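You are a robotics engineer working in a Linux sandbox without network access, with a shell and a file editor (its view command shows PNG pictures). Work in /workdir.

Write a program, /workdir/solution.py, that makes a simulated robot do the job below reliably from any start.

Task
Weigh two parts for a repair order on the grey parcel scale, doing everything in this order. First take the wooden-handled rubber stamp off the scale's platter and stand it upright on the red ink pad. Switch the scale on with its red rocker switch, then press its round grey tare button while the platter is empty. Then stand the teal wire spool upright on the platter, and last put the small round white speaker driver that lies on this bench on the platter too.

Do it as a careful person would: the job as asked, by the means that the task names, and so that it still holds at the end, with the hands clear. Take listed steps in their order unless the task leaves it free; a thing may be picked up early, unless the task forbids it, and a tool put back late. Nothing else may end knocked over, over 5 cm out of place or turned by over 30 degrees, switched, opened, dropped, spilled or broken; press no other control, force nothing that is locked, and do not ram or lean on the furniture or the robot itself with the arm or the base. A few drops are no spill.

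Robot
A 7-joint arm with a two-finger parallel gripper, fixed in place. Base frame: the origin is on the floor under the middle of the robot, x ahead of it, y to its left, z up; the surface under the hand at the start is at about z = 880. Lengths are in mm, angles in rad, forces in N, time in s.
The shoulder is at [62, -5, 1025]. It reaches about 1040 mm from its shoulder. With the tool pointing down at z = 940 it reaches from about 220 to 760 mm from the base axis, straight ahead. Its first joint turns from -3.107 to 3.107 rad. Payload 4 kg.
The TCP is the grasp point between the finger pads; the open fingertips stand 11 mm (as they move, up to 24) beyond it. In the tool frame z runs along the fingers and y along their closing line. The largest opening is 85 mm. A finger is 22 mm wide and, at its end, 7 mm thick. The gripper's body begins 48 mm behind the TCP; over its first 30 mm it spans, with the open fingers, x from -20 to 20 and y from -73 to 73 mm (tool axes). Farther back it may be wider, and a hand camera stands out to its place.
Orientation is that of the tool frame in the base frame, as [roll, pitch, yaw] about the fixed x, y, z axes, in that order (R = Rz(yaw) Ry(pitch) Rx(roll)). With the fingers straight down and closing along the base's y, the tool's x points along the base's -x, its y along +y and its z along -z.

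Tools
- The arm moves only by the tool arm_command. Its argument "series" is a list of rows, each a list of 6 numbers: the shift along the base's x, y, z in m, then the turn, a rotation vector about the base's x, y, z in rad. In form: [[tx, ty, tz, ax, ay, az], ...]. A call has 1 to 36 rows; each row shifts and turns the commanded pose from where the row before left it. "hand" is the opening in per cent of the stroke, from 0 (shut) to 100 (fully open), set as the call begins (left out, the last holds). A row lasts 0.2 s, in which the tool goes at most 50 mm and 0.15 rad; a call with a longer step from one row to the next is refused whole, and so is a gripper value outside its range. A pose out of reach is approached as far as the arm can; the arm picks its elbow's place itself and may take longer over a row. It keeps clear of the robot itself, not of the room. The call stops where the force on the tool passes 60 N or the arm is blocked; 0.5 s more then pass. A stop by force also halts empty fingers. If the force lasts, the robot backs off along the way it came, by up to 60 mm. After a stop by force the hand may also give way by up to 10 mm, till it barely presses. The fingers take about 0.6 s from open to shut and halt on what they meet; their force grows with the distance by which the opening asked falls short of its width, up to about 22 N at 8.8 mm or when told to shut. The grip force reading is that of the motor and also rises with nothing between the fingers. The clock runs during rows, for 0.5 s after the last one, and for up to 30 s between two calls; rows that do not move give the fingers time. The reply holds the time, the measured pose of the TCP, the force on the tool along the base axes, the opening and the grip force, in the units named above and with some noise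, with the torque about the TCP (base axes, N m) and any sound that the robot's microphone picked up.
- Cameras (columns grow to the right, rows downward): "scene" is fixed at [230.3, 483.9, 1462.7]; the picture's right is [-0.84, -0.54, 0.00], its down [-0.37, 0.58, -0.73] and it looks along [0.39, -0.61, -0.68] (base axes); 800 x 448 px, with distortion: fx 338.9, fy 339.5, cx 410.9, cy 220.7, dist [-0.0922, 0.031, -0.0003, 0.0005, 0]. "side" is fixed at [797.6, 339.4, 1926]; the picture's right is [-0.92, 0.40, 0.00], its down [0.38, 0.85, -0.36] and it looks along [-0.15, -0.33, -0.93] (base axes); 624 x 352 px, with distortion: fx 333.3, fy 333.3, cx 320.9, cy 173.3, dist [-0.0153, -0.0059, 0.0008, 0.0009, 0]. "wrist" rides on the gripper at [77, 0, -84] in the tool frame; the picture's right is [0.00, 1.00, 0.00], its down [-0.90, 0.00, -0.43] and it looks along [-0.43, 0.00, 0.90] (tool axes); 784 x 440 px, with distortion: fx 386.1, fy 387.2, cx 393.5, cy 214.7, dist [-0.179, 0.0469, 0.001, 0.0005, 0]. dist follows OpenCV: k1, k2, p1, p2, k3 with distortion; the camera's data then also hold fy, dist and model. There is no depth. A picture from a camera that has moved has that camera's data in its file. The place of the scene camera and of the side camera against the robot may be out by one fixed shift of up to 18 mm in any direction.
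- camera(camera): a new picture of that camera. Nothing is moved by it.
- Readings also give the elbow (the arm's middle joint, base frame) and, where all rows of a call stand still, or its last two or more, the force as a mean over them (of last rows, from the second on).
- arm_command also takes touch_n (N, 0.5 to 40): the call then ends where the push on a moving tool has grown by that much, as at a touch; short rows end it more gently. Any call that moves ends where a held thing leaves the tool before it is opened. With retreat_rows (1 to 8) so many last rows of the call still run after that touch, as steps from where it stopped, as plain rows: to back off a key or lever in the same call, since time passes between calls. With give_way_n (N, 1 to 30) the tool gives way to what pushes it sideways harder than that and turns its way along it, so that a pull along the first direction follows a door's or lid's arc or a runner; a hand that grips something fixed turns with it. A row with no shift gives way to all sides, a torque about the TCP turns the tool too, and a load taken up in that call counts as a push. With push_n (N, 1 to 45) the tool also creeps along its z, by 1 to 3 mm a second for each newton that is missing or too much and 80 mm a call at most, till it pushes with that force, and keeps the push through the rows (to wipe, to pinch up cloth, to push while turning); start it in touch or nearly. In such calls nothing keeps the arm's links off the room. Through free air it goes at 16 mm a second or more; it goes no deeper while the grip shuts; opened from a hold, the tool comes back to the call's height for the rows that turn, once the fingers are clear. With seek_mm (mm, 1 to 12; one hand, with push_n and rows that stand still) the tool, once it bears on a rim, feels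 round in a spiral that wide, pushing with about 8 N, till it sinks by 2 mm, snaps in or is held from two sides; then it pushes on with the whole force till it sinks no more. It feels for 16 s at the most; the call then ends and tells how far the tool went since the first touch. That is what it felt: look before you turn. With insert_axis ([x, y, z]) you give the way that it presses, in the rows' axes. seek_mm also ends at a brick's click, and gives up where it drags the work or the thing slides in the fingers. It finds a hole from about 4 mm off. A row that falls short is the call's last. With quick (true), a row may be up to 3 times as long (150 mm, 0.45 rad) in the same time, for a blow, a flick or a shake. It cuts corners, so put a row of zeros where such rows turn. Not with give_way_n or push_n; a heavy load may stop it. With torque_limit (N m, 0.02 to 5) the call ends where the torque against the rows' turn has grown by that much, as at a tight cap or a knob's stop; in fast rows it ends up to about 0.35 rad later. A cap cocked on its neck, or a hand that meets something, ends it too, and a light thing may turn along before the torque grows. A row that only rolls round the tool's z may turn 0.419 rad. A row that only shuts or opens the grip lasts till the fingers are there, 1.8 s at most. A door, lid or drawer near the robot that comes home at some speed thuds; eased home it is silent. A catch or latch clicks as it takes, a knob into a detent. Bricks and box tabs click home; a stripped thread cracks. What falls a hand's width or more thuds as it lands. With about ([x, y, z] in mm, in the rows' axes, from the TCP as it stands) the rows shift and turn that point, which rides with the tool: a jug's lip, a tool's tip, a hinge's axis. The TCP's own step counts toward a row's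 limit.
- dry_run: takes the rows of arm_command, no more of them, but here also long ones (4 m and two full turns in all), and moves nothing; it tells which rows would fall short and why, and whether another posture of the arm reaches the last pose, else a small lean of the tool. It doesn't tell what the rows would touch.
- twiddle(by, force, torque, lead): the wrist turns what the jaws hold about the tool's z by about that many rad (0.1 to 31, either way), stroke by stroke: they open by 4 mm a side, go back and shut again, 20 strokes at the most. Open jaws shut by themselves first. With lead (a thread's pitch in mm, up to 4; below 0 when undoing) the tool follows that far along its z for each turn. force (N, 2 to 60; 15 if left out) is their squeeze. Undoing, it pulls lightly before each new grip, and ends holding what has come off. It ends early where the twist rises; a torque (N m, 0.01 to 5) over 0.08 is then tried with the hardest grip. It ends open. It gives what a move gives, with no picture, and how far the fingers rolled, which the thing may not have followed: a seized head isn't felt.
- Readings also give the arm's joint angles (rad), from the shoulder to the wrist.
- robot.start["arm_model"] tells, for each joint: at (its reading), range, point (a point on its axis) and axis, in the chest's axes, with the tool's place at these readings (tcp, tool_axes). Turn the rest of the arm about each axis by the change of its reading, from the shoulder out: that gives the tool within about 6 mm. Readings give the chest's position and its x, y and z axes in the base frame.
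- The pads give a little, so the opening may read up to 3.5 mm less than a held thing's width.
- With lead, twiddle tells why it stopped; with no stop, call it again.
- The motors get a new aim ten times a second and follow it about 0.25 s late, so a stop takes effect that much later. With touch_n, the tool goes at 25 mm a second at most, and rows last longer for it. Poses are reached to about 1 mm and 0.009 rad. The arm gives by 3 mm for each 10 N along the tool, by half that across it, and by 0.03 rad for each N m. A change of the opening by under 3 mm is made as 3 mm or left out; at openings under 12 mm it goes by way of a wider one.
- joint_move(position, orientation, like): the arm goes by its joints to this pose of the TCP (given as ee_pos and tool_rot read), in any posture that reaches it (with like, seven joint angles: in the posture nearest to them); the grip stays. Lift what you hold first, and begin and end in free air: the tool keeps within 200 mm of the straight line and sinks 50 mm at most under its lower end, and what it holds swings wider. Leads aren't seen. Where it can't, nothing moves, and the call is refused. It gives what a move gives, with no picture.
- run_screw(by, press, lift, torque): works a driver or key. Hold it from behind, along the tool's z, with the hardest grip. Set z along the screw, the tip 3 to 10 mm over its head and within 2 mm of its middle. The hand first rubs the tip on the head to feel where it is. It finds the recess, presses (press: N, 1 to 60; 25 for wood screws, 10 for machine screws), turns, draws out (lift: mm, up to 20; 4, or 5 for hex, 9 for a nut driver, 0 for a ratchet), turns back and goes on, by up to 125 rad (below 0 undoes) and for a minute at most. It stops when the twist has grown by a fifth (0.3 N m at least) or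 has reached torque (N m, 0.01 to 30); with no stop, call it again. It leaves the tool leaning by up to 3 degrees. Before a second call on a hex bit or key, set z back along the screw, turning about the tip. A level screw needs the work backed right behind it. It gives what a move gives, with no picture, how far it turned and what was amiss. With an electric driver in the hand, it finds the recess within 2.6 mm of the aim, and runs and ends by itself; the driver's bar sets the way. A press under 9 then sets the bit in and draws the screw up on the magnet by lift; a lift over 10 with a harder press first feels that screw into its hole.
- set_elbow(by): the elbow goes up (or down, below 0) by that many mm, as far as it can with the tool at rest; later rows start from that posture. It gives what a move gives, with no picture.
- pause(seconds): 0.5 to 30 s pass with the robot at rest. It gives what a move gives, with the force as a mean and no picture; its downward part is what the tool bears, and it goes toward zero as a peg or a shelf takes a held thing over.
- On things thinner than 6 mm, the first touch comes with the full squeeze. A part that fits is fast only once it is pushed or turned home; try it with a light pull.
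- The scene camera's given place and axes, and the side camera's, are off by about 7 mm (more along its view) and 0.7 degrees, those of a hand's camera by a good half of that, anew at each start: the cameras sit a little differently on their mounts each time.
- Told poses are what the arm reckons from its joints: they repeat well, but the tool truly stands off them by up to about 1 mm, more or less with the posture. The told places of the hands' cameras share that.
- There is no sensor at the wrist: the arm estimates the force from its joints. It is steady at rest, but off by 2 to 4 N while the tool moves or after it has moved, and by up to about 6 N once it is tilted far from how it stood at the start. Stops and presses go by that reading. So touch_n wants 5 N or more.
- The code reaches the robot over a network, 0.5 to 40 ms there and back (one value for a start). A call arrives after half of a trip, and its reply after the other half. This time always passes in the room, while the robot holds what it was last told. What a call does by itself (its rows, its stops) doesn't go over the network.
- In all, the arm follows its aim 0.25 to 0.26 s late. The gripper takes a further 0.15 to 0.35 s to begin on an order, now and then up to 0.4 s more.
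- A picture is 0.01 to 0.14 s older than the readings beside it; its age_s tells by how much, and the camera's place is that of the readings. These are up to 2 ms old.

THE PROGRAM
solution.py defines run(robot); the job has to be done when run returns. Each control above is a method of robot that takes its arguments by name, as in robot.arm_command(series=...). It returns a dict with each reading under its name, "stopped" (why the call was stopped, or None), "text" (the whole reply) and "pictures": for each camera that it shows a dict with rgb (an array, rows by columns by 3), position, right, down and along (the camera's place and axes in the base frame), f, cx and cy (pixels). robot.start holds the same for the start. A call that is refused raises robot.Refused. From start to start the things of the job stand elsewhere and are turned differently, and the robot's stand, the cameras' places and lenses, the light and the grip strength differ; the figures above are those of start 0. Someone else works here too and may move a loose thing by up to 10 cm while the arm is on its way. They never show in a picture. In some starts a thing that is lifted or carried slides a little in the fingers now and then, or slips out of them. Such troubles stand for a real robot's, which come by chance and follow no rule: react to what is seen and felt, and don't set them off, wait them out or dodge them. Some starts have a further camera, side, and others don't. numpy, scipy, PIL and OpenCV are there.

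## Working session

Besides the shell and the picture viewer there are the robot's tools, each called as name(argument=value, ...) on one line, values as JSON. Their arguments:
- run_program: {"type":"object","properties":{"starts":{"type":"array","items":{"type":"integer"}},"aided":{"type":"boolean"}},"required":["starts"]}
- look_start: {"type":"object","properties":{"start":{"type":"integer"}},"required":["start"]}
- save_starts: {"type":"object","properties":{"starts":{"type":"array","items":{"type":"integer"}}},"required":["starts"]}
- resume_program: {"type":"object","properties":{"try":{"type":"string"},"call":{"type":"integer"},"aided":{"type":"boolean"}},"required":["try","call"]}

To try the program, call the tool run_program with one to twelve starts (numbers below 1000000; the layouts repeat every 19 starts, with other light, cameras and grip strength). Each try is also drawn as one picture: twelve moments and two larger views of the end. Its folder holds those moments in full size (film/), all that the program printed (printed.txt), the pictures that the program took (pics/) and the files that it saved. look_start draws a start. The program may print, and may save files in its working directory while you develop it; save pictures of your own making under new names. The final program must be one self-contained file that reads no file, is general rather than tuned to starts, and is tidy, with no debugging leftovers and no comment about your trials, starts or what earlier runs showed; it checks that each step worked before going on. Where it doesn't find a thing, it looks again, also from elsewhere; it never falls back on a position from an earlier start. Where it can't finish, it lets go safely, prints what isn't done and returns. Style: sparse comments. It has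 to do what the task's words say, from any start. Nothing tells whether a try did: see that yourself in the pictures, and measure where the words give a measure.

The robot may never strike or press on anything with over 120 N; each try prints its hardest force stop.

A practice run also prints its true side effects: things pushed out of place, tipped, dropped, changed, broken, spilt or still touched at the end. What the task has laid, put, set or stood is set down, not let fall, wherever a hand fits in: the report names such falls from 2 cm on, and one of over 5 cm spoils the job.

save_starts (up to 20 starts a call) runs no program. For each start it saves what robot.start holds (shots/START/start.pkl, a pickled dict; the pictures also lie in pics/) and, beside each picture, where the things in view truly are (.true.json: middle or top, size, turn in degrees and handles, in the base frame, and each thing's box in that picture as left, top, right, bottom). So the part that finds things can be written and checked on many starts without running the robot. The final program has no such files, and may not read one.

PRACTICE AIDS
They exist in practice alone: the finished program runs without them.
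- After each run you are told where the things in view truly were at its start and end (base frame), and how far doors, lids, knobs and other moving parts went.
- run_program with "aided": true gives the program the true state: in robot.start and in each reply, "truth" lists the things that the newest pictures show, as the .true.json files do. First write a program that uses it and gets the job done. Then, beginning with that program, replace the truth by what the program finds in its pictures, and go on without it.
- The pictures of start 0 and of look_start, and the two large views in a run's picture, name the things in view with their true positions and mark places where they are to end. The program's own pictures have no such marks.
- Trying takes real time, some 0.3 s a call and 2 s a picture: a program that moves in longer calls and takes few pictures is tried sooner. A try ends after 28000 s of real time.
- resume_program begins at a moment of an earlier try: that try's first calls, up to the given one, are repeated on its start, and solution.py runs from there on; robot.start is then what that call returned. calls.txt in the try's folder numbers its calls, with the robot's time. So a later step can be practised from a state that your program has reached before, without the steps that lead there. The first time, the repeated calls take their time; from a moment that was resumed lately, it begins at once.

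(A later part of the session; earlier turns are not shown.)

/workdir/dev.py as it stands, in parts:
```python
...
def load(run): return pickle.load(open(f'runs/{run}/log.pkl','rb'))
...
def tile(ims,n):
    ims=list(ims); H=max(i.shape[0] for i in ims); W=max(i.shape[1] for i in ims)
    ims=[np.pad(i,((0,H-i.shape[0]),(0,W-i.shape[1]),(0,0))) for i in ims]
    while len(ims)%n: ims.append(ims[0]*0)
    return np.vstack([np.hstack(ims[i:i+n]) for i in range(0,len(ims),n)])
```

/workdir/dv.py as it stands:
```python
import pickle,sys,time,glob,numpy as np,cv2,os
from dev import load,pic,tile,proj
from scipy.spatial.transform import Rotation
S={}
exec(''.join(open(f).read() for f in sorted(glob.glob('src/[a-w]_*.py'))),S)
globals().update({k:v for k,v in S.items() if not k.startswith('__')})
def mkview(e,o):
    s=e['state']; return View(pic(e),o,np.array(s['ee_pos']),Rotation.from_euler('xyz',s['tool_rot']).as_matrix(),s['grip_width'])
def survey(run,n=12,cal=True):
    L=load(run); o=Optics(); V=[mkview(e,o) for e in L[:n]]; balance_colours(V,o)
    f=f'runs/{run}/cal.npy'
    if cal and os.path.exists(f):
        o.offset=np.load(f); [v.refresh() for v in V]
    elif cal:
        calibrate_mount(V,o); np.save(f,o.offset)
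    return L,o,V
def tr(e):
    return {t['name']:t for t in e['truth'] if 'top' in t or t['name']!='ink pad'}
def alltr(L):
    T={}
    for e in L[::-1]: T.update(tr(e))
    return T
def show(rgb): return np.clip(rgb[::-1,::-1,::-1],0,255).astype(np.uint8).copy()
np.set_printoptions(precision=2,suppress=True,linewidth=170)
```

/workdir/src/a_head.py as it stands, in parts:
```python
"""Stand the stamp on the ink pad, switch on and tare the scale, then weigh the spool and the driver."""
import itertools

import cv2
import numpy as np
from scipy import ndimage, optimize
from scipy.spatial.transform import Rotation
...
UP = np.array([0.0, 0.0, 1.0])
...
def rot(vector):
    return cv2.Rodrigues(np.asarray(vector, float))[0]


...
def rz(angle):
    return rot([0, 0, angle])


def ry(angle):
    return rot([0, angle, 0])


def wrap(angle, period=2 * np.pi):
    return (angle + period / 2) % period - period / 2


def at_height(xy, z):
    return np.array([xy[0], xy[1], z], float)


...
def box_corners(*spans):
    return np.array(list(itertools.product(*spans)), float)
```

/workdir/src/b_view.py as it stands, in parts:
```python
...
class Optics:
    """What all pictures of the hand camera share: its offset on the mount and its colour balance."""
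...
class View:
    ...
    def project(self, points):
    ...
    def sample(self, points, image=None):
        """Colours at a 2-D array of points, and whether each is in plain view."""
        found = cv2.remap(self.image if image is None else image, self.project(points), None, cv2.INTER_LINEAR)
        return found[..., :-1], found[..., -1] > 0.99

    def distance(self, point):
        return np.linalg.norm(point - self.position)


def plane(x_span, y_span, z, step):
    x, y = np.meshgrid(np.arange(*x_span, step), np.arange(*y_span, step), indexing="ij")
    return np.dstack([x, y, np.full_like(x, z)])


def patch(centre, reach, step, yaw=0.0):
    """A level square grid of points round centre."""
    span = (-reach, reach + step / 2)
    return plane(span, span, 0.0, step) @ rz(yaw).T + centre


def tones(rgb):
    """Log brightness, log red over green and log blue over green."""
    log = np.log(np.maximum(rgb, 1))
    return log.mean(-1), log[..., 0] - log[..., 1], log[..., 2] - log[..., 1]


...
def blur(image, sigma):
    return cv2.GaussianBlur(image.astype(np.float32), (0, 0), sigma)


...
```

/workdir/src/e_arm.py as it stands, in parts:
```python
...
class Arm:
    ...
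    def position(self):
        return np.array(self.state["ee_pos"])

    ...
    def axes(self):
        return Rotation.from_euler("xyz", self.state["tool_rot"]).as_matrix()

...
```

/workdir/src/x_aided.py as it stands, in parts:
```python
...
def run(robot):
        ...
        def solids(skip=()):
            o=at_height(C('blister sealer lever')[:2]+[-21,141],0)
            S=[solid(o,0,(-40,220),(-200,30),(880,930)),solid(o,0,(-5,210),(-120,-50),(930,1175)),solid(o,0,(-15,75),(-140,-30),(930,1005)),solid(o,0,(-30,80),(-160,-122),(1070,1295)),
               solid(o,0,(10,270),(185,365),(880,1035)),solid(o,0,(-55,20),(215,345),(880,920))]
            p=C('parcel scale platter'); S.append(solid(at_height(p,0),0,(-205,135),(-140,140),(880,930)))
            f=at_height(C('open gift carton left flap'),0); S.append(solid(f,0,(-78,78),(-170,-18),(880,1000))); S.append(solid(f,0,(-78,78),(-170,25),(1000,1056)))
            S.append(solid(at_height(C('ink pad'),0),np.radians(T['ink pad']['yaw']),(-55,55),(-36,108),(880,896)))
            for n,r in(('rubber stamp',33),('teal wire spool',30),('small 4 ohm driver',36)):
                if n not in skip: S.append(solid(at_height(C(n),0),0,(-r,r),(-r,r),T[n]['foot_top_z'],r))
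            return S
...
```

View /workdir/v/a.png

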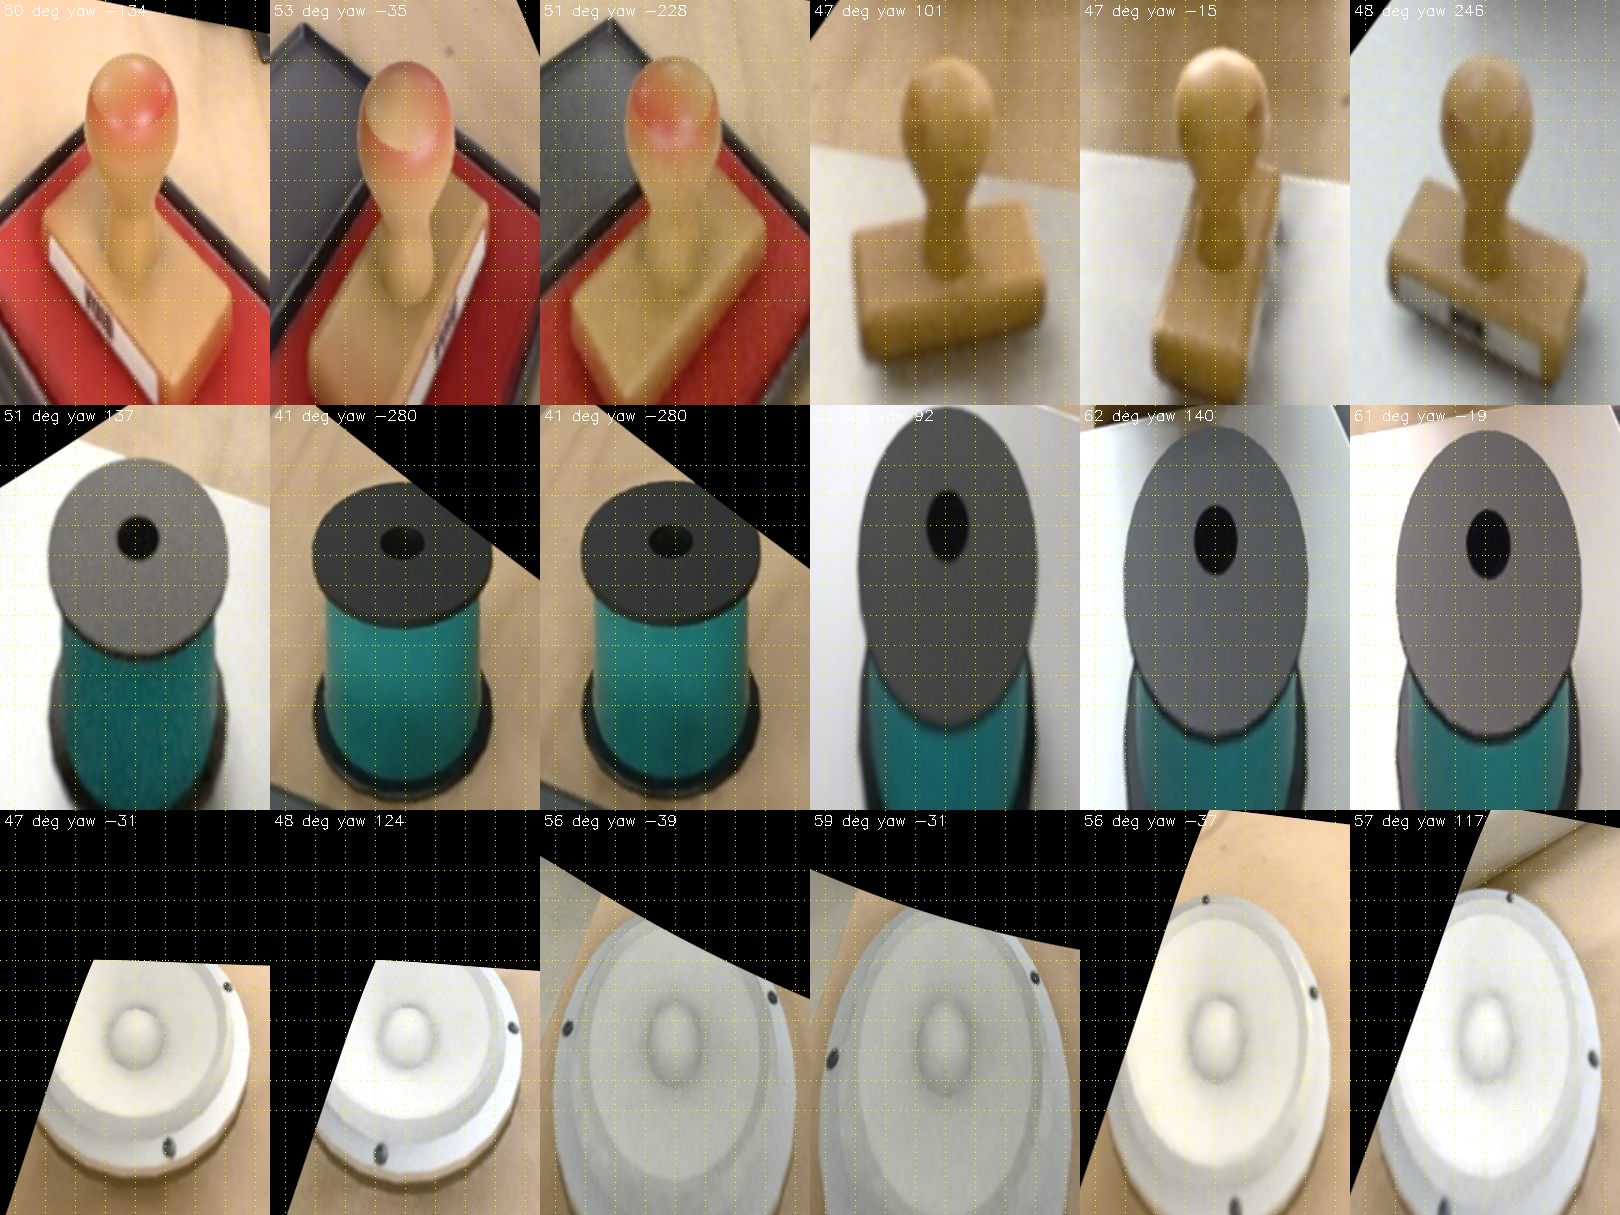

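```bash
cd /workdir && cat > t_top.py <<'E'
from dv import *
def vw(run,i):
    L=load(run); o=Optics(); o.offset=np.load(f'runs/{run}/cal.npy'); return mkview(L[i],o),alltr(L)
def orth(v,c,xs,ys,z,s,yaw=0,g=10):
    P=plane(xs,ys,0,1/s)@rz(yaw).T+at_height(c,z); im=show((255*(np.clip(v.sample(P)[0],0,255)/255)**0.6))
    for x in range(int(np.ceil(xs[0]/g))*g,xs[1],g):
        r=min(int((xs[1]-x)*s)-1,im.shape[0]-1); im[r,::5]=(0,255,255); 
        if x%(2*g)==0: cv2.putText(im,str(x),(0,r),0,0.4,(255,255,0),1)
    for y in range(int(np.ceil(ys[0]/g))*g,ys[1],g):
        r=min(int((ys[1]-y)*s)-1,im.shape[1]-1); im[::5,r]=(0,255,255)
        if y%(2*g)==0: cv2.putText(im,str(y),(r,12),0,0.4,(255,255,0),1)
    return im
v,T=vw('006_start31',21); a=orth(v,T['parcel scale platter']['top'],(-220,-115),(-155,155),925,4)
v,T=vw('006_start31',19); b=orth(v,T['parcel scale platter']['top'],(-220,-115),(-155,155),925,4)
v,T=vw('006_start31',12); c=orth(v,T['ink pad']['top'],(-65,65),(-50,120),894,3,np.radians(T['ink pad']['yaw']))
v,T=vw('006_start31',8); d=orth(v,T['ink pad']['top'],(-65,65),(-50,120),894,3,np.radians(T['ink pad']['yaw']))
cv2.imwrite('v/a.png',tile([a,b,np.hstack([c,d])],1))
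E
python3 t_top.py
```

```text
(no output)
```

View /workdir/v/a.png

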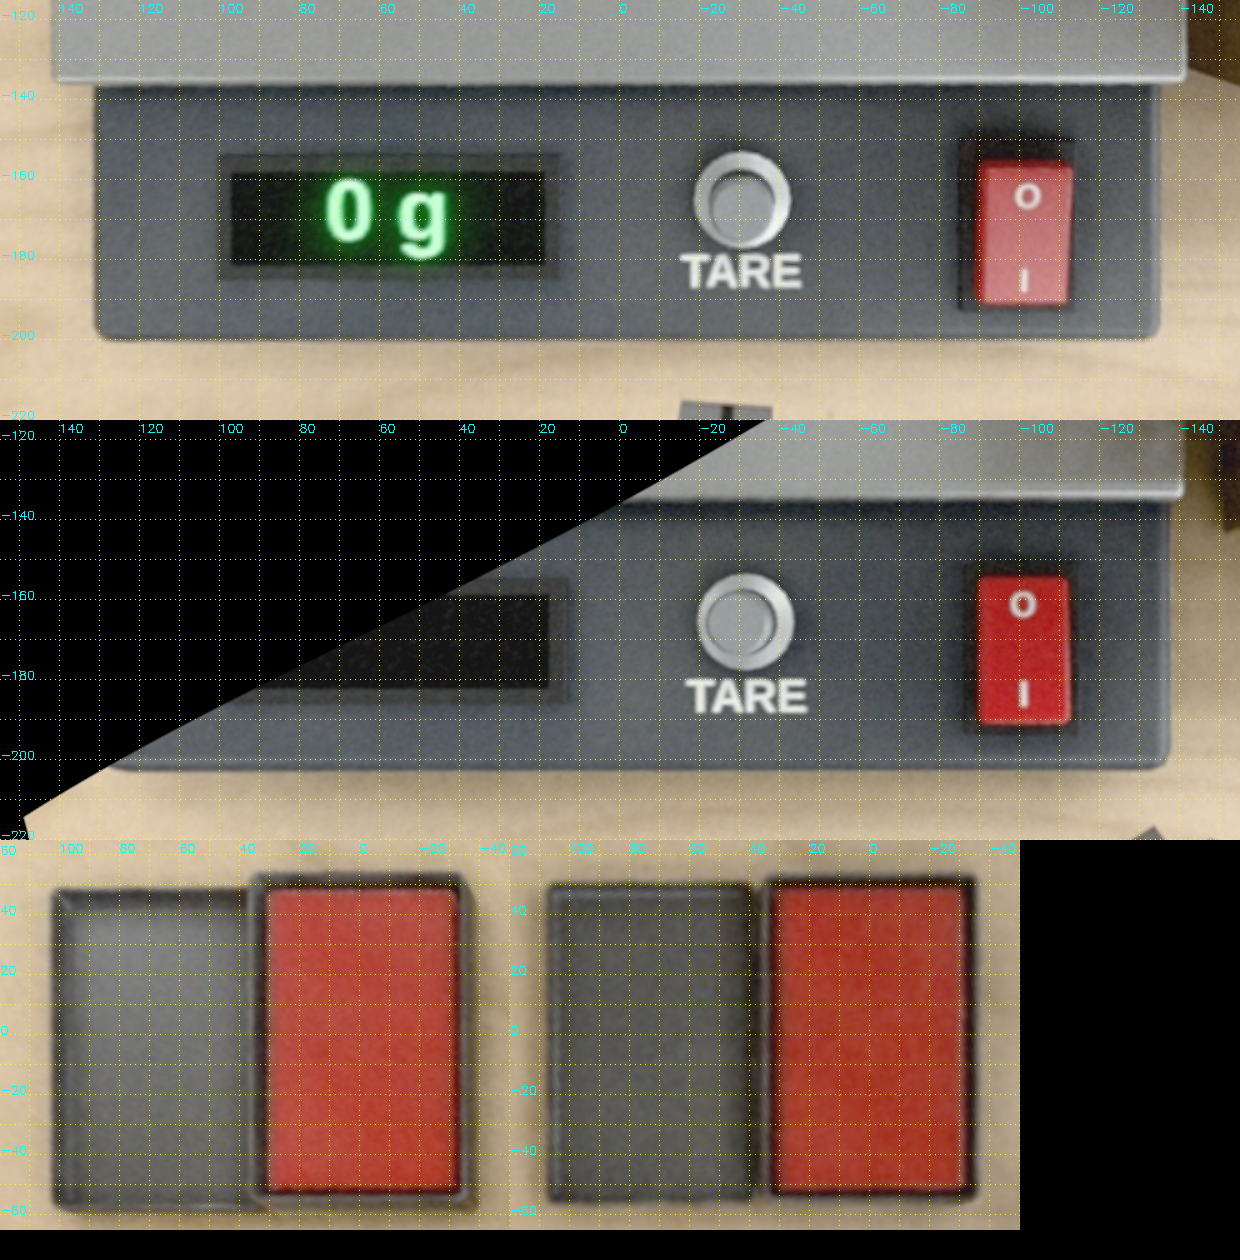

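```bash
cd /workdir && cat > src/c_shapes.py <<'E'
# ---------------------------------------------------------------- what the things look like

def rings(*profile, at=(0, 0)):
    """Points of a round part from pairs of radius and height."""
    angles = np.linspace(0, 2 * np.pi, 32, endpoint=False)
    return np.vstack([np.column_stack([at[0] + r * np.cos(angles), at[1] + r * np.sin(angles), 0 * angles + z])
                      for r, z in profile])


class Shape:
    """Convex parts, each with its material, from the bottom up; the origin is under the middle."""

    def __init__(self, name, parts, period=2 * np.pi, tipped=()):
        self.name, self.period, self.tipped = name, period, tipped
        self.materials = [material for material, _ in parts]
        self.points = np.vstack([points for _, points in parts])
        self.splits = np.cumsum([len(points) for _, points in parts])[:-1]
        self.middle = UP * self.points[:, 2].max() / 2


STAMP = Shape("stamp", [
    ("stamp", box_corners((-30.5, 30.5), (-15.5, 15.5), (0, 19))),
    ("stamp", rings((8, 19), (7.5, 40))),
    ("stamp", rings((7.5, 40), (13.5, 52), (15.5, 59), (15.5, 65), (13, 72), (8, 76.5), (2, 78)))],
    np.pi, [rot([np.pi / 2, 0, 0]), ry(np.pi / 2), ry(1.84)])
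SPOOL = Shape("spool", [
    ("dark", rings((29.5, 0), (29.5, 3))), ("teal", rings((25.5, 3), (25.5, 52))),
    ("dark", rings((29.5, 52), (29.5, 55))), ("dark", rings((7, 55)))],
    0, [ry(np.pi / 2)])
DRIVER = Shape("driver", [
    (None, rings((17.5, 0), (17.5, 14))), (None, rings((15, 14), (30, 30))),
    ("pale", rings((36, 31), (36, 34))), ("pale", rings((29, 35)))],
    0, [ry(1.03), ry(np.pi)])
PAD = Shape("ink pad", [
    ("dark", box_corners((-54, 54), (38, 110), (0, 7))), ("dark", box_corners((-55, 55), (-36, 36), (0, 15))),
    ("red", box_corners((-50, 50), (-31, 31), (14,)))])
PANEL = [("dark", box_corners((-205, -130), (-140, 140), (0, 40))),
         ("dark", box_corners((-182, -158), (18, 98), (43,))),
         ("pale", rings((12, 45), at=(-165, -30))),
         ("red", box_corners((-189.5, -154.5), (-111.5, -88.5), (49,)))]
SCALE = Shape("scale", PANEL + [("pale", box_corners((-135, 135), (-140, 140), (46, 50)))])
SEALER = Shape("sealer", [
    ("pale", box_corners((-40, 220), (-200, 30), (0, 42))), ("red", box_corners((-17, 17), (-11, 11), (49,)))])
PRINTER = Shape("printer", [
    ("dark", box_corners((-50, 210), (-25, 155), (0, 142))), ("red", box_corners((-17, 17), (-11, 11), (149,))),
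    ("pale", rings((12, 146), at=(0, 85)))])
CARTON = Shape("carton", [
    ("card", box_corners((-75, 75), (-75, 75), (0, 110))),
    ("card", np.vstack([box_corners((-75, 75), (-75,), (110,)), box_corners((-75, 75), (-118,), (173,))])),
    ("card", np.vstack([box_corners((-75, 75), (75,), (110,)), box_corners((-75, 75), (118,), (173,))]))], np.pi)


E
cat >> dv.py <<'E'
def true_places(T):
    P={}
    def add(s,c,z,yaw): P[s.name]=(s,at_height(c,z),rz(np.radians(yaw)))
    for n,s in (('rubber stamp',STAMP),('teal wire spool',SPOOL),('small 4 ohm driver',DRIVER)):
        if n in T and T[n]['tilt']<4: add(s,T[n]['centre'],T[n]['foot_top_z'][0],T[n]['yaw'])
    if 'ink pad' in T: add(PAD,T['ink pad']['top'],880,T['ink pad']['yaw'])
    if 'parcel scale platter' in T: add(SCALE,T['parcel scale platter']['top'],880,0)
    if 'blister sealer power switch' in T: add(SEALER,T['blister sealer power switch']['centre'],880,0)
    if 'tag printer power switch' in T: add(PRINTER,T['tag printer power switch']['centre'],880,0)
    if 'open gift carton left flap' in T: add(CARTON,np.array(T['open gift carton left flap']['pivot'])-[0,75,0],880,0)
    return P
def overlay(im,v,s,p,R,col=(0,255,0),k=1):
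    for part in np.split(s.points@R.T+p,s.splits):
        u=v.project(part)
        if abs(u).max()<1500: cv2.polylines(im,[cv2.convexHull(((u+.5)*k*16-8).astype(np.int32))],True,col,1,cv2.LINE_AA,4)
RUNS=[os.path.basename(r) for r in sorted(glob.glob('runs/00[56]_*'))]
E
cat > t_ov.py <<'E'
from dv import *
run=sys.argv[1]; L,o,V=survey(run); ims=[]; P=true_places(alltr(L[:12]))
for i in map(int,sys.argv[2:]):
    im=V[i].picture['rgb'][...,::-1].copy()
    for s,p,R in P.values(): overlay(im,V[i],s,p,R)
    ims.append(im)
cv2.imwrite('v/a.png',tile(ims,2))
E
python3 t_ov.py 006_start31 0 2 5 6 9 10
```

```text
(no output)
```

View /workdir/v/a.png

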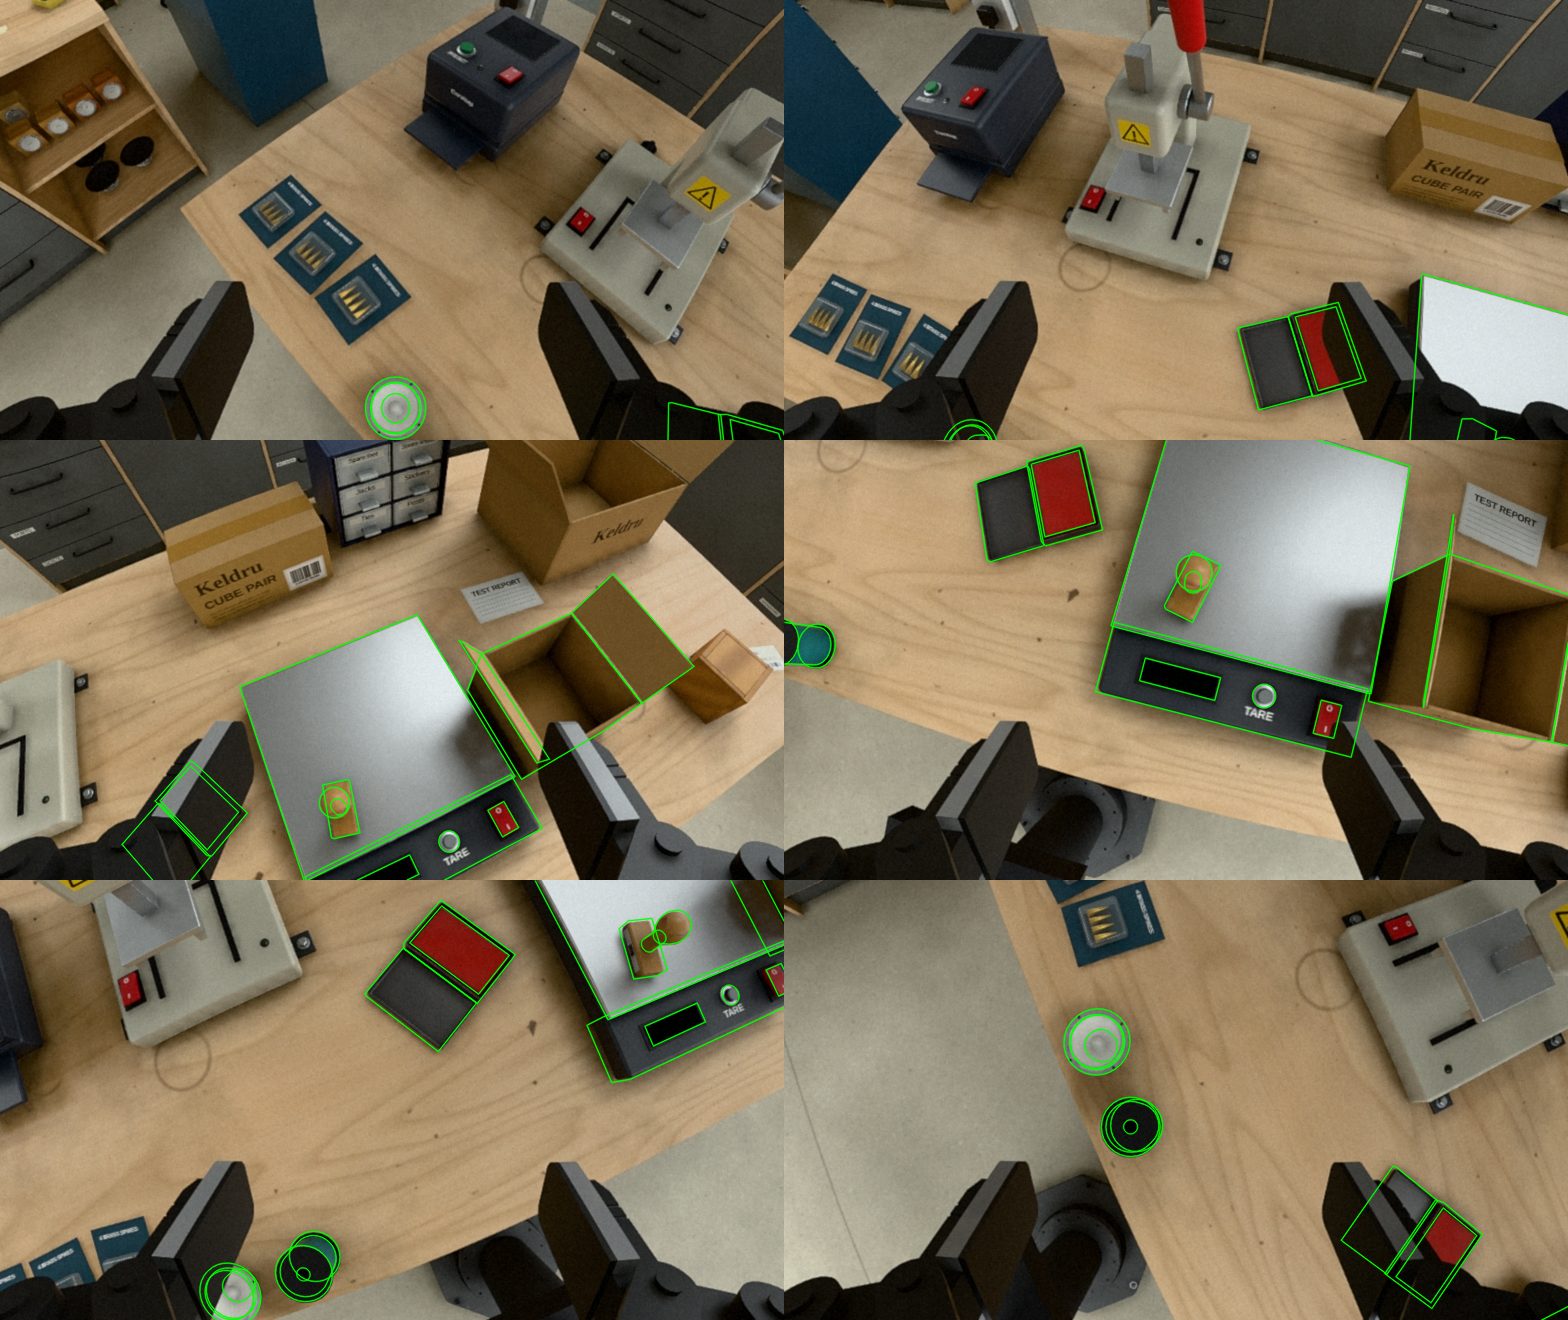

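```bash
cd /workdir && python3 - <<'E'
s=open('dv.py').read()
s=s.replace("""    if 'blister sealer power switch' in T: add(SEALER,T['blister sealer power switch']['centre'],880,0)
    if 'tag printer power switch' in T: add(PRINTER,T['tag printer power switch']['centre'],880,0)
""","""    if 'blister sealer lever' in T:
        c=np.array(T['blister sealer lever']['centre'])+[-21,141,0]; add(SEALER,c,880,0); add(PRINTER,c+[60,210,0],880,0)
""")
open('dv.py','w').write(s)
E
python3 t_ov.py 006_start31 0 2 3 10; cp v/a.png v/b.png
cat > t_stat.py <<'E'
from dv import *
import collections
D=collections.defaultdict(list)
rng=np.random.default_rng(0)
for run in RUNS:
    L,o,V=survey(run); T0=alltr(L[:12]); T=dict(T0)
    for i,e in enumerate(L):
        T.update(tr(e))
        if e['tag'].split()[-1] in('lifted','carried','over','at','lost'): continue
        v=mkview(e,o); lab=np.zeros(v.image.shape[:2],np.uint8); names=[None]
        P=true_places(T)
        for k in ('printer','sealer','ink pad','scale','carton','driver','spool','stamp'):
            if k not in P: continue
            s,p,R=P[k]
            for j,(m,part) in enumerate(zip(s.materials,np.split(s.points@R.T+p,s.splits))):
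                u=v.project(part)
                names.append(f'{k}{j} {m}')
                if abs(u).max()<1500: cv2.fillConvexPoly(lab,cv2.convexHull(u.astype(np.int32)),len(names)-1)
        g=plane((450,760),(-300,450),880,6.0); u=v.project(g).reshape(-1,2).astype(int); u=u[(u>0).all(1)&(u<[783,439]).all(1)]
        u=u[(lab[u[:,1],u[:,0]]==0)&(v.image[u[:,1],u[:,0],3]>0.9)]
        rgb=blur(v.image[...,:3],0.7)
        if len(u): D['bench'].append(rgb[u[:,1],u[:,0]][rng.integers(0,len(u),200)])
        for j,n in enumerate(names[1:],1):
            m=(cv2.erode((lab==j).astype(np.uint8),np.ones((5,5),np.uint8))>0)&(v.image[...,3]>0.9)
            if m.sum()>60: D[n].append(rgb[m][rng.integers(0,m.sum(),200)])
pickle.dump(dict(D),open('v/col.pkl','wb'))
for n in sorted(D):
    c=np.vstack(D[n]); l,r,b=tones(c); q=[3,15,50,85,97]
    print(f'{n:16s}',len(D[n]),'max',np.percentile(c.max(1),q).round(),'r',np.percentile(r,q),'b',np.percentile(b,q))
E
python3 t_stat.py
```

```text
bench            315 max [ 87. 147. 193. 238. 257.] r [0.11 0.2  0.23 0.25 0.3 ] b [-0.63 -0.4  -0.36 -0.32 -0.27]
carton0 card     137 max [ 32.  58.  95. 121. 163.] r [0.28 0.37 0.41 0.51 0.65] b [-2.01 -1.64 -1.14 -0.84 -0.48]
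carton1 card     36 max [110. 115. 133. 161. 205.] r [0.23 0.32 0.34 0.36 0.38] b [-1.05 -0.85 -0.68 -0.59 -0.37]
carton2 card     67 max [ 63.  93. 118. 243. 268.] r [0.17 0.24 0.4  0.44 0.47] b [-1.55 -1.33 -0.91 -0.4  -0.29]
driver0 None     12 max [ 25.  47.  97. 165. 216.] r [0.05 0.07 0.11 0.21 0.3 ] b [-0.57 -0.4  -0.2  -0.15 -0.1 ]
driver2 pale     122 max [ 97. 130. 174. 217. 256.] r [0.02 0.03 0.04 0.06 0.15] b [-0.25 -0.14 -0.11 -0.08 -0.06]
driver3 pale     155 max [137. 164. 205. 256. 265.] r [0.01 0.04 0.05 0.06 0.06] b [-0.15 -0.14 -0.13 -0.11 -0.07]
ink pad0 dark    206 max [ 29.  40.  58.  87. 127.] r [0.02 0.05 0.08 0.17 0.3 ] b [-0.5  -0.27 -0.14 -0.09 -0.06]
ink pad1 dark    156 max [ 16.  33.  58.  88. 109.] r [0.12 0.19 0.29 0.53 1.37] b [-0.92 -0.57 -0.25 -0.13 -0.05]
ink pad2 red     186 max [ 93. 120. 149. 185. 214.] r [1.   1.29 1.62 1.84 2.04] b [-0.85 -0.61 -0.36 -0.21 -0.15]
printer0 dark    75 max [ 18.  29.  57. 145. 214.] r [-0.21 -0.04  0.03  0.15  0.3 ] b [-0.51 -0.22 -0.05  0.03  0.15]
printer1 red     45 max [116. 144. 171. 217. 255.] r [0.42 0.57 0.98 1.55 2.04] b [-0.13 -0.08 -0.04  0.01  0.09]
scale0 dark      211 max [ 24.  36.  54.  81. 131.] r [-0.16 -0.07 -0.    0.07  0.37] b [-0.78 -0.11 -0.04  0.02  0.06]
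scale1 dark      179 max [  4.   5.   7.  58. 237.] r [-2.05 -1.22 -0.32  0.01  0.1 ] b [-2.08 -1.2  -0.4  -0.07  0.05]
scale2 pale      142 max [ 41.  90. 127. 170. 232.] r [-0.03 -0.    0.01  0.03  0.04] b [-0.11 -0.09 -0.08 -0.06 -0.04]
scale3 red       132 max [106. 161. 190. 234. 256.] r [0.38 0.69 1.44 2.23 2.66] b [-0.27 -0.11 -0.05  0.05  0.22]
scale4 pale      264 max [ 91. 116. 162. 241. 265.] r [0.   0.02 0.04 0.05 0.11] b [-0.19 -0.12 -0.09 -0.06 -0.03]
sealer0 pale     189 max [ 43. 118. 165. 208. 244.] r [0.02 0.05 0.07 0.1  0.22] b [-0.48 -0.24 -0.2  -0.16 -0.08]
sealer1 red      103 max [118. 132. 162. 190. 219.] r [0.17 0.7  1.66 2.53 3.06] b [-0.42 -0.17 -0.06  0.12  0.32]
spool0 dark      36 max [  9.  13.  23.  52. 118.] r [-1.09 -0.38  0.01  0.28  0.39] b [-0.89 -0.61 -0.18 -0.04  0.04]
spool1 teal      84 max [ 37.  47.  77. 117. 157.] r [-1.9  -1.56 -1.04 -0.62 -0.29] b [-0.43 -0.19 -0.1  -0.06 -0.03]
spool2 dark      156 max [21. 26. 37. 53. 80.] r [-0.09 -0.02  0.03  0.1   0.18] b [-0.34 -0.19 -0.09 -0.05 -0.01]
spool3 dark      91 max [ 4.  4.  5.  8. 24.] r [-0.2  -0.08  0.02  0.11  0.23] b [-0.32 -0.18 -0.07  0.05  0.28]
stamp0 stamp     173 max [ 72. 108. 150. 192. 231.] r [0.16 0.3  0.37 0.47 1.4 ] b [-1.27 -0.95 -0.69 -0.45 -0.21]
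stamp1 stamp     45 max [ 84.  97. 132. 188. 234.] r [0.31 0.36 0.41 0.45 0.47] b [-1.7  -1.35 -0.96 -0.73 -0.54]
stamp2 stamp     142 max [106. 132. 173. 220. 257.] r [0.24 0.3  0.36 0.54 0.82] b [-1.12 -0.84 -0.63 -0.47 -0.34]
```

View /workdir/v/b.png

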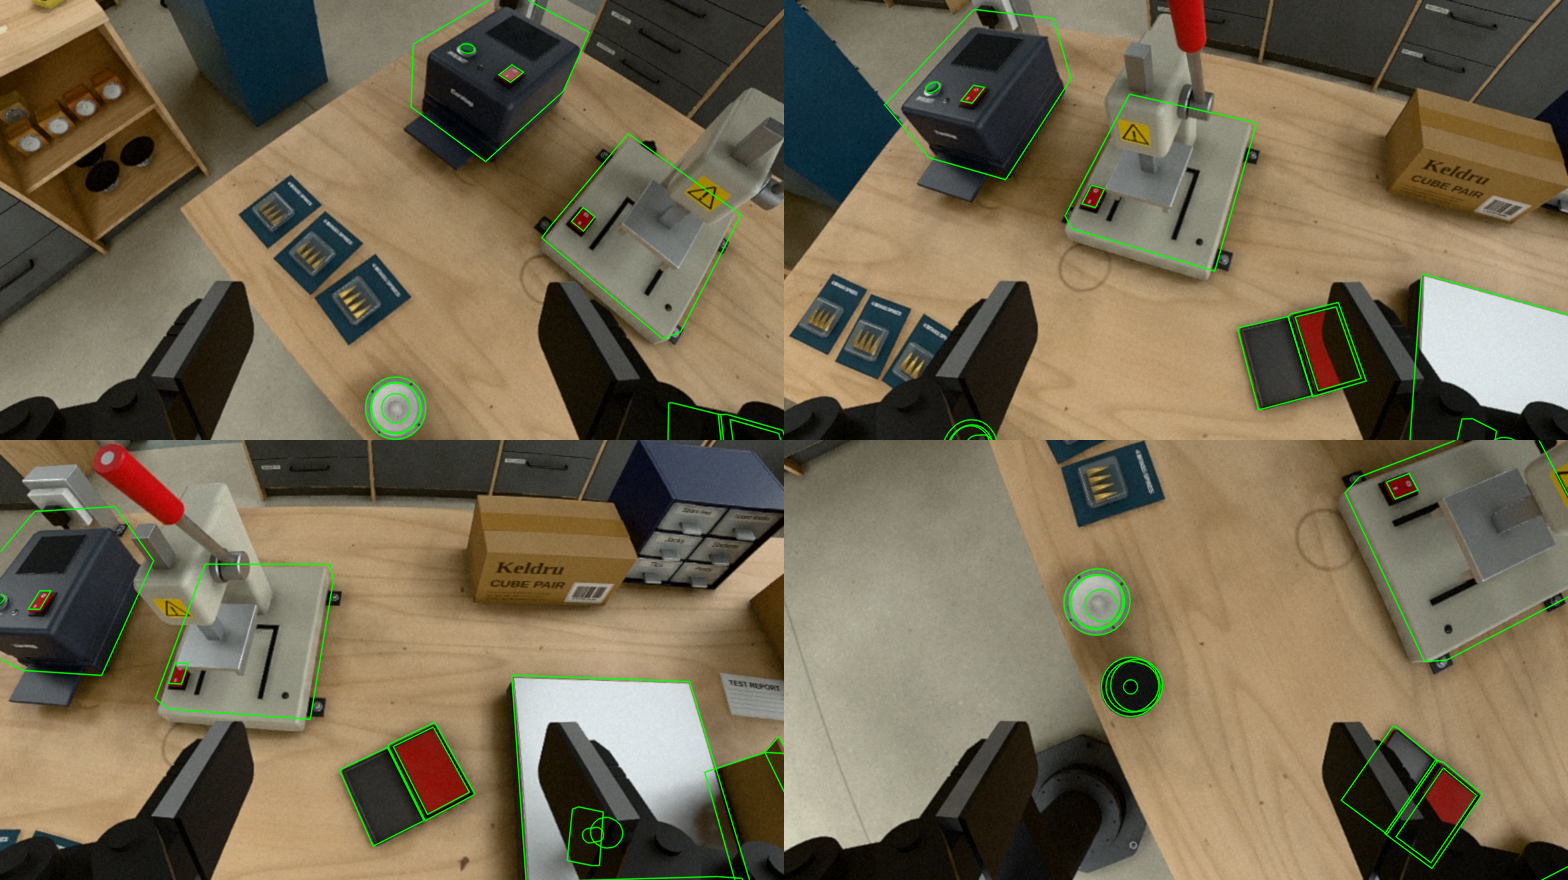

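```bash
cd /workdir && python3 - <<'E'
s=open('src/c_shapes.py').read()
s=s.replace('("stamp", b','("ochre", b').replace('("stamp", r','("ochre", r').replace('"card"','"ochre"')
s=s.replace('box_corners((-40, 220), (-200, 30), (0, 42))','box_corners((-55, 215), (-195, 25), (0, 40))').replace('box_corners((-50, 210), (-25, 155), (0, 142))','box_corners((-40, 190), (-35, 125), (0, 142))')
open('src/c_shapes.py','w').write(s)
s=open('src/a_head.py').read()
s=s.replace('from scipy import ndimage, optimize','from scipy import fft')
s=s.replace('import itertools\n','import itertools\nfrom typing import NamedTuple\n')
open('src/a_head.py','w').write(s)
E
cat > src/d_match.py <<'E'
# ---------------------------------------------------------------- finding things

class Place(NamedTuple):
    """Where a shape's middle is, how it is turned, and how well the pictures agree."""

    shape: Shape
    middle: np.ndarray
    axes: np.ndarray
    score: float = 0.0

    def point(self, local):
        return self.middle + (np.asarray(local) - self.shape.middle) @ self.axes.T

    @property
    def points(self):
        return self.point(self.shape.points)

    @property
    def foot(self):
        return at_height(self.middle, self.points[:, 2].min())

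    @property
    def yaw(self):
        return np.arctan2(self.axes[1, 0], self.axes[0, 0])

    @property
    def lean(self):
        return np.arccos(np.clip(self.axes[2, 2], -1, 1))

    def turned(self, turn):
        return self._replace(axes=turn @ self.axes)

    def shifted(self, shift):
        return self._replace(middle=self.middle + shift)

    def set_on(self, foot):
        return self.shifted(foot - self.foot)


def ramp(value, zero, one):
    return np.clip((value - zero) / (one - zero), 0, 1)


def materials(rgb):
    """How much each pixel looks like each material, from 0 to 1."""
    _, red, blue = tones(rgb)
    light = np.maximum(np.maximum(rgb[..., 0], rgb[..., 1]), rgb[..., 2])
    redness = ramp(red + 0.7 * blue, 0.12, 0.32)
    return {"red": redness * ramp(light, 45, 80),
            "ochre": ramp(red - blue, 0.66, 0.88) * (1 - redness) * ramp(light, 20, 45),
            "teal": ramp(red, -0.2, -0.45) * ramp(blue, 0.2, 0.02) * ramp(light, 20, 35),
            "pale": ramp(abs(red - 0.04), 0.15, 0.08) * ramp(blue, -0.34, -0.24) * ramp(light, 65, 105),
            "dark": np.maximum(ramp(light, 45, 25), ramp(light, 140, 85) * ramp(abs(red - blue), 0.7, 0.45))}


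def edges(layers):
    """Edge strength, and edge direction as two channels of the doubled angle."""
    xx = yy = xy = 0
    for layer in layers:
        smooth = blur(layer, 0.9)
        x, y = cv2.Sobel(smooth, -1, 1, 0, scale=0.125), cv2.Sobel(smooth, -1, 0, 1, scale=0.125)
        xx, yy, xy = xx + x * x, yy + y * y, xy + x * y
    return xx + yy, [xx - yy, 2 * xy]


def cast(points, view, z):
    """Where the camera's rays through the points meet the level z."""
    rays = points - view.position
    return view.position[:2] + rays[:, :2] * ((z - view.position[2]) / np.minimum(rays[:, 2:], -1))


def template(place, view, grid, kinds):
    """Weights on the material and edge channels that the place would fill, and their sum."""
    shape, step = place.shape, grid[1, 0, 0] - grid[0, 0, 0]
    cells = (cast(place.points, view, grid[0, 0, 2]) - grid[0, 0, :2])[:, ::-1] / step
    parts = list(zip(shape.materials, np.split((16 * cells).round().astype(np.int32), shape.splits)))
    if (view.position - place.middle) @ place.axes[:, 2] > 0:
        parts.reverse()
    free, layers = np.ones(grid.shape[:2], np.float32), []
    for _, outline in parts:
        cover = cv2.fillConvexPoly(np.zeros(free.shape, np.uint8), cv2.convexHull(outline), 255, cv2.LINE_AA, 4)
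        layers.append(free * cover / 255)
        free = free - layers[-1]
    strength, channels = edges(layers + [free])
    channels = [c * (0.6 / strength.sum()) for c in channels]
    weight = strength * (0.6 / strength.sum())
    masks = [sum(layer for layer, part in zip(layers, parts) if part[0] == kind) for kind in kinds]
    shares = np.sqrt([float(mask.sum()) for mask in masks])
    for mask, share in zip(masks, (0.4 * shares / (shares.sum() + 1e-6)).tolist()):
        band = cv2.dilate(mask, np.ones((7, 7), np.uint8)) - mask
        inside, outside = mask * (0.67 * share / (mask.sum() + 1)), band * (0.33 * share / (band.sum() + 1))
        channels.append(inside - outside)
        weight = weight + inside + outside
    return np.array(channels + [weight], np.float32)


def features(view, grid, kinds):
    rgb, seen = view.sample(grid)
    seen = cv2.erode(seen.astype(np.float32), np.ones((5, 5), np.uint8))
    strength, channels = edges(np.sqrt(np.moveaxis(rgb, -1, 0)))
    scale = cv2.dilate(strength, np.ones((5, 5), np.uint8)) + 0.1
    found = materials(blur(rgb, 0.7))
    return np.array([c / scale for c in channels] + [2 * found[k] - 1 for k in kinds] + [np.ones_like(seen)]) * seen


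def best_views(views, centre, reach, count):
    """The views that show the surroundings of centre best, from steep enough."""
    grid = patch(centre, reach, reach / 4)
    worth = []
    for view in views:
        ray, share = view.position - centre, view.sample(grid)[1].mean()
        steep = ray[2] > 0.55 * np.linalg.norm(ray)
        worth.append(steep * (share > 0.2) * share * ray[2] / (ray @ ray))
    return [views[i] for i in np.argsort(worth)[::-1][:count] if worth[i] > 0]


def match(places, views, reach, step):
    """Slide each place by up to reach to where the views agree best; return the best of them."""
    kinds = sorted(set(places[0].shape.materials) - {None})
    centre = np.mean([place.middle for place in places], axis=0)
    points = np.vstack([place.points for place in places])
    centre[2] = (centre[2] + points[:, 2].max()) / 2
    cells = int(np.ceil(reach / step))
    shifts = np.arange(-cells, cells + 1)
    sums = np.zeros((len(places), 2, len(shifts), len(shifts)))
    for view in views:
        outline = cast(points, view, centre[2])
        low = outline.min(0) - (cells + 5) * step
        size = [fft.next_fast_len(int(n) + 2 * cells + 11, True) for n in np.ptp(outline, axis=0) / step]
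        grid = plane((0, size[0]), (0, size[1]), 0.0, 1.0) * step + at_height(low, centre[2])
        seen = fft.rfft2(features(view, grid, kinds))
        for total, place in zip(sums, places):
            product = seen * fft.rfft2(template(place, view, grid, kinds)).conj()
            total += fft.irfft2(np.array([product[:-1].sum(0), product[-1]]), size)[:, shifts][:, :, shifts]
    scores = sums[:, 0] / np.maximum(sums[:, 1], 0.7)
    best, *cell = np.unravel_index(scores.argmax(), scores.shape)
    shift = np.zeros(3)
    for axis, line in enumerate((scores[best, :, cell[1]], scores[best, cell[0]])):
        before, peak, after = np.pad(line, 1, "reflect")[cell[axis]:cell[axis] + 3]
        shift[axis] = step * (shifts[cell[axis]] + (after - before) / (4 * peak - 2 * before - 2 * after + 1e-9))
    return places[best].shifted(shift)._replace(score=scores.max())


def refine(place, views, reach=12.0, step=1.0):
    """Polish a place that is roughly right."""
    radius = np.linalg.norm(place.points - place.middle, axis=1).max()
    views = best_views(views, place.middle, radius, 4)
    for cell, span in ((2 * step, reach), (step, 4 * step), (step, 2 * step)):
        turns = np.arange(-2, 3) * min(cell, span / 4) * 2 / radius if place.shape.period or place.lean > 0.1 else [0]
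        place = match([place.turned(rz(turn)) for turn in turns], views, span, cell)
    return place


def search(shape, views, feet, attitudes, reach, step):
    """Rough fits of the shape standing near each of the feet, best first."""
    radius = np.linalg.norm(shape.points - shape.middle, axis=1).max()
    found = []
    for foot in feet:
        places = [Place(shape, foot, axes).set_on(foot) for axes in attitudes]
        near = best_views(views, places[0].middle, reach + radius / 2, 4)
        if near:
            found.append(match(places, near, reach, step))
    return sorted(found, key=lambda place: -place.score)


E
cat > t_fit.py <<'E'
from dv import *
from multiprocessing import Pool
def job(run):
    cv2.setNumThreads(1); out=[]
    L,o,V=survey(run); P=true_places(alltr(L[:12]))
    for n,(s,p,R) in P.items():
        t=time.time(); t0=Place(s,p+s.middle,R); big=n in('scale','sealer','printer','carton')
        f=refine(t0.shifted([5,-4,0]).turned(rz(0.03)),V,12,2.0 if big else 1.0)
        out.append((n,run,*(f.middle-t0.middle)[:2],np.degrees(wrap(f.yaw-t0.yaw,s.period or 1e-9)),f.score,time.time()-t))
    return out
with Pool(2) as p: R=sum(p.map(job,RUNS),[])
for n in sorted({r[0] for r in R}):
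    a=np.array([r[2:] for r in R if r[0]==n]); print(n,'mean',a.mean(0),'sd',a.std(0)[:3],'max',abs(a).max(0)[:3],'minscore',a[:,3].min().round(2))
E
OMP_NUM_THREADS=1 python3 t_fit.py
```

```text
carton mean [-3.58 -0.1   1.08  0.52  0.08] sd [0.6  2.72 0.19] max [4.33 4.56 1.72] minscore 0.49
driver mean [ 0.85 -0.27 -0.    0.61  0.02] sd [0.96 1.16 0.  ] max [2.5  2.37 0.  ] minscore 0.59
ink pad mean [-1.17 -1.29  0.05  0.56  0.13] sd [1.29 1.43 0.52] max [3.12 3.98 1.08] minscore 0.53
printer mean [-2.77 -3.3   2.44  0.4   0.13] sd [1.59 1.4  0.5 ] max [4.94 6.28 3.16] minscore 0.32
scale mean [ 1.01 -0.76 -0.16  0.61  0.16] sd [0.55 1.37 0.29] max [1.71 3.44 0.58] minscore 0.57
sealer mean [-0.67 -1.15  0.47  0.47  0.09] sd [1.56 0.99 0.27] max [2.78 2.27 0.93] minscore 0.44
spool mean [ 0.12 -0.46 -0.    0.59  0.02] sd [0.89 0.94 0.  ] max [2.08 1.9  0.  ] minscore 0.48
stamp mean [-1.22 -0.23 -0.03  0.43  0.04] sd [0.75 1.35 6.35] max [ 2.14  2.62 11.66] minscore 0.35
```

```bash
cd /workdir && cat >> dv.py <<'E'
def crop_fit(v,places,half=60,k=3,out=200):
    u=v.project(places[0].middle); r=max(12,int(half*v.picture['f']/v.distance(places[0].middle)))
    k=out/(2*r); M=np.array([[k,0,out/2-k*u[0]],[0,k,out/2-k*u[1]]],np.float32)
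    im=cv2.warpAffine(v.picture['rgb'][...,::-1],M,(out,out),flags=cv2.INTER_CUBIC)
    for p,col in zip(places,((0,255,0),(255,0,255),(255,255,0))):
        for part in np.split(p.points,p.shape.splits):
            w=v.project(part)*k+M[:,2]
            if abs(w).max()<3000: cv2.polylines(im,[cv2.convexHull((w*16).astype(np.int32))],True,col,1,cv2.LINE_AA,4)
    return im
E
cat > t_fit2.py <<'E'
from dv import *
n=sys.argv[1]; ims=[]
for run in RUNS:
    L,o,V=survey(run); s,p,R=true_places(alltr(L[:12]))[n]; t0=Place(s,p+s.middle,R)
    f=refine(t0.shifted([5,-4,0]).turned(rz(0.03)),V); rad=np.linalg.norm(t0.points-t0.middle,axis=1).max()
    print(run,(f.middle-t0.middle)[:2],np.degrees(wrap(f.yaw-t0.yaw,s.period or 1e-9)).round(1),round(f.score,2))
    vs=best_views(V,t0.middle,rad,4); ims+=[crop_fit(v,[f,t0],rad*1.1) for v in vs]+[np.zeros((200,200,3),np.uint8)]*(4-len(vs))
cv2.imwrite('v/a.png',tile(ims,8))
E
python3 t_fit2.py stamp; python3 -c "
import cv2,numpy as np
for f in (cv2.LINE_AA,cv2.LINE_8):
  for d in (0,.25,.5,.75):
    m=cv2.fillConvexPoly(np.zeros((30,30),np.uint8),((np.array([[10,10],[20,10],[20,20],[10,20]])+d)*16).astype(np.int32),255,f,4)/255
    print(d,m[15,8:13].round(2),m[15,18:24].round(2),m.sum().round(1),(m.sum(0)@np.arange(30)/m.sum()).round(2),(m.sum(1)@np.arange(30)/m.sum()).round(2))"
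```

```text
005_start10 [-0.12 -2.62] 3.9 0.47
005_start13 [-1.93 -2.31] -8.2 0.41
005_start17 [-1.22  0.6 ] 6.1 0.4
005_start2 [-0.73 -0.98] -9.3 0.43
006_start20 [-1.34 -0.89] -3.8 0.4
006_start22 [0.16 2.16] -1.6 0.47
006_start24 [-1.91  0.25] 11.7 0.35
006_start28 [-2.04  0.22] 0.6 0.46
006_start31 [-0.46  0.09] -6.0 0.44
006_start33 [-1.14  1.38] -4.9 0.48
006_start34 [-1.79  0.5 ] 6.1 0.4
006_start35 [-2.14 -1.13] 5.0 0.44
0 [0.   0.21 1.   1.   1.  ] [1.   1.   1.   0.23 0.   0.  ] 129.7 15.01 15.01
0.25 [0.   0.07 0.85 1.   1.  ] [1.   1.   1.   0.46 0.   0.  ] 130.3 15.28 15.21
0.5 [0.   0.   0.68 1.   1.  ] [1.   1.   1.   0.71 0.02 0.  ] 132.3 15.53 15.65
0.75 [0.   0.   0.43 1.   1.  ] [1.   1.   1.   0.87 0.08 0.  ] 130.0 15.75 15.82
0 [0. 0. 1. 1. 1.] [1. 1. 1. 0. 0. 0.] 121.0 15.0 15.0
0.25 [0. 0. 1. 1. 1.] [1. 1. 1. 0. 0. 0.] 121.0 15.0 15.0
0.5 [0. 0. 0. 1. 1.] [1. 1. 1. 1. 0. 0.] 121.0 16.0 16.0
0.75 [0. 0. 0. 1. 1.] [1. 1. 1. 1. 0. 0.] 121.0 16.0 16.0
```

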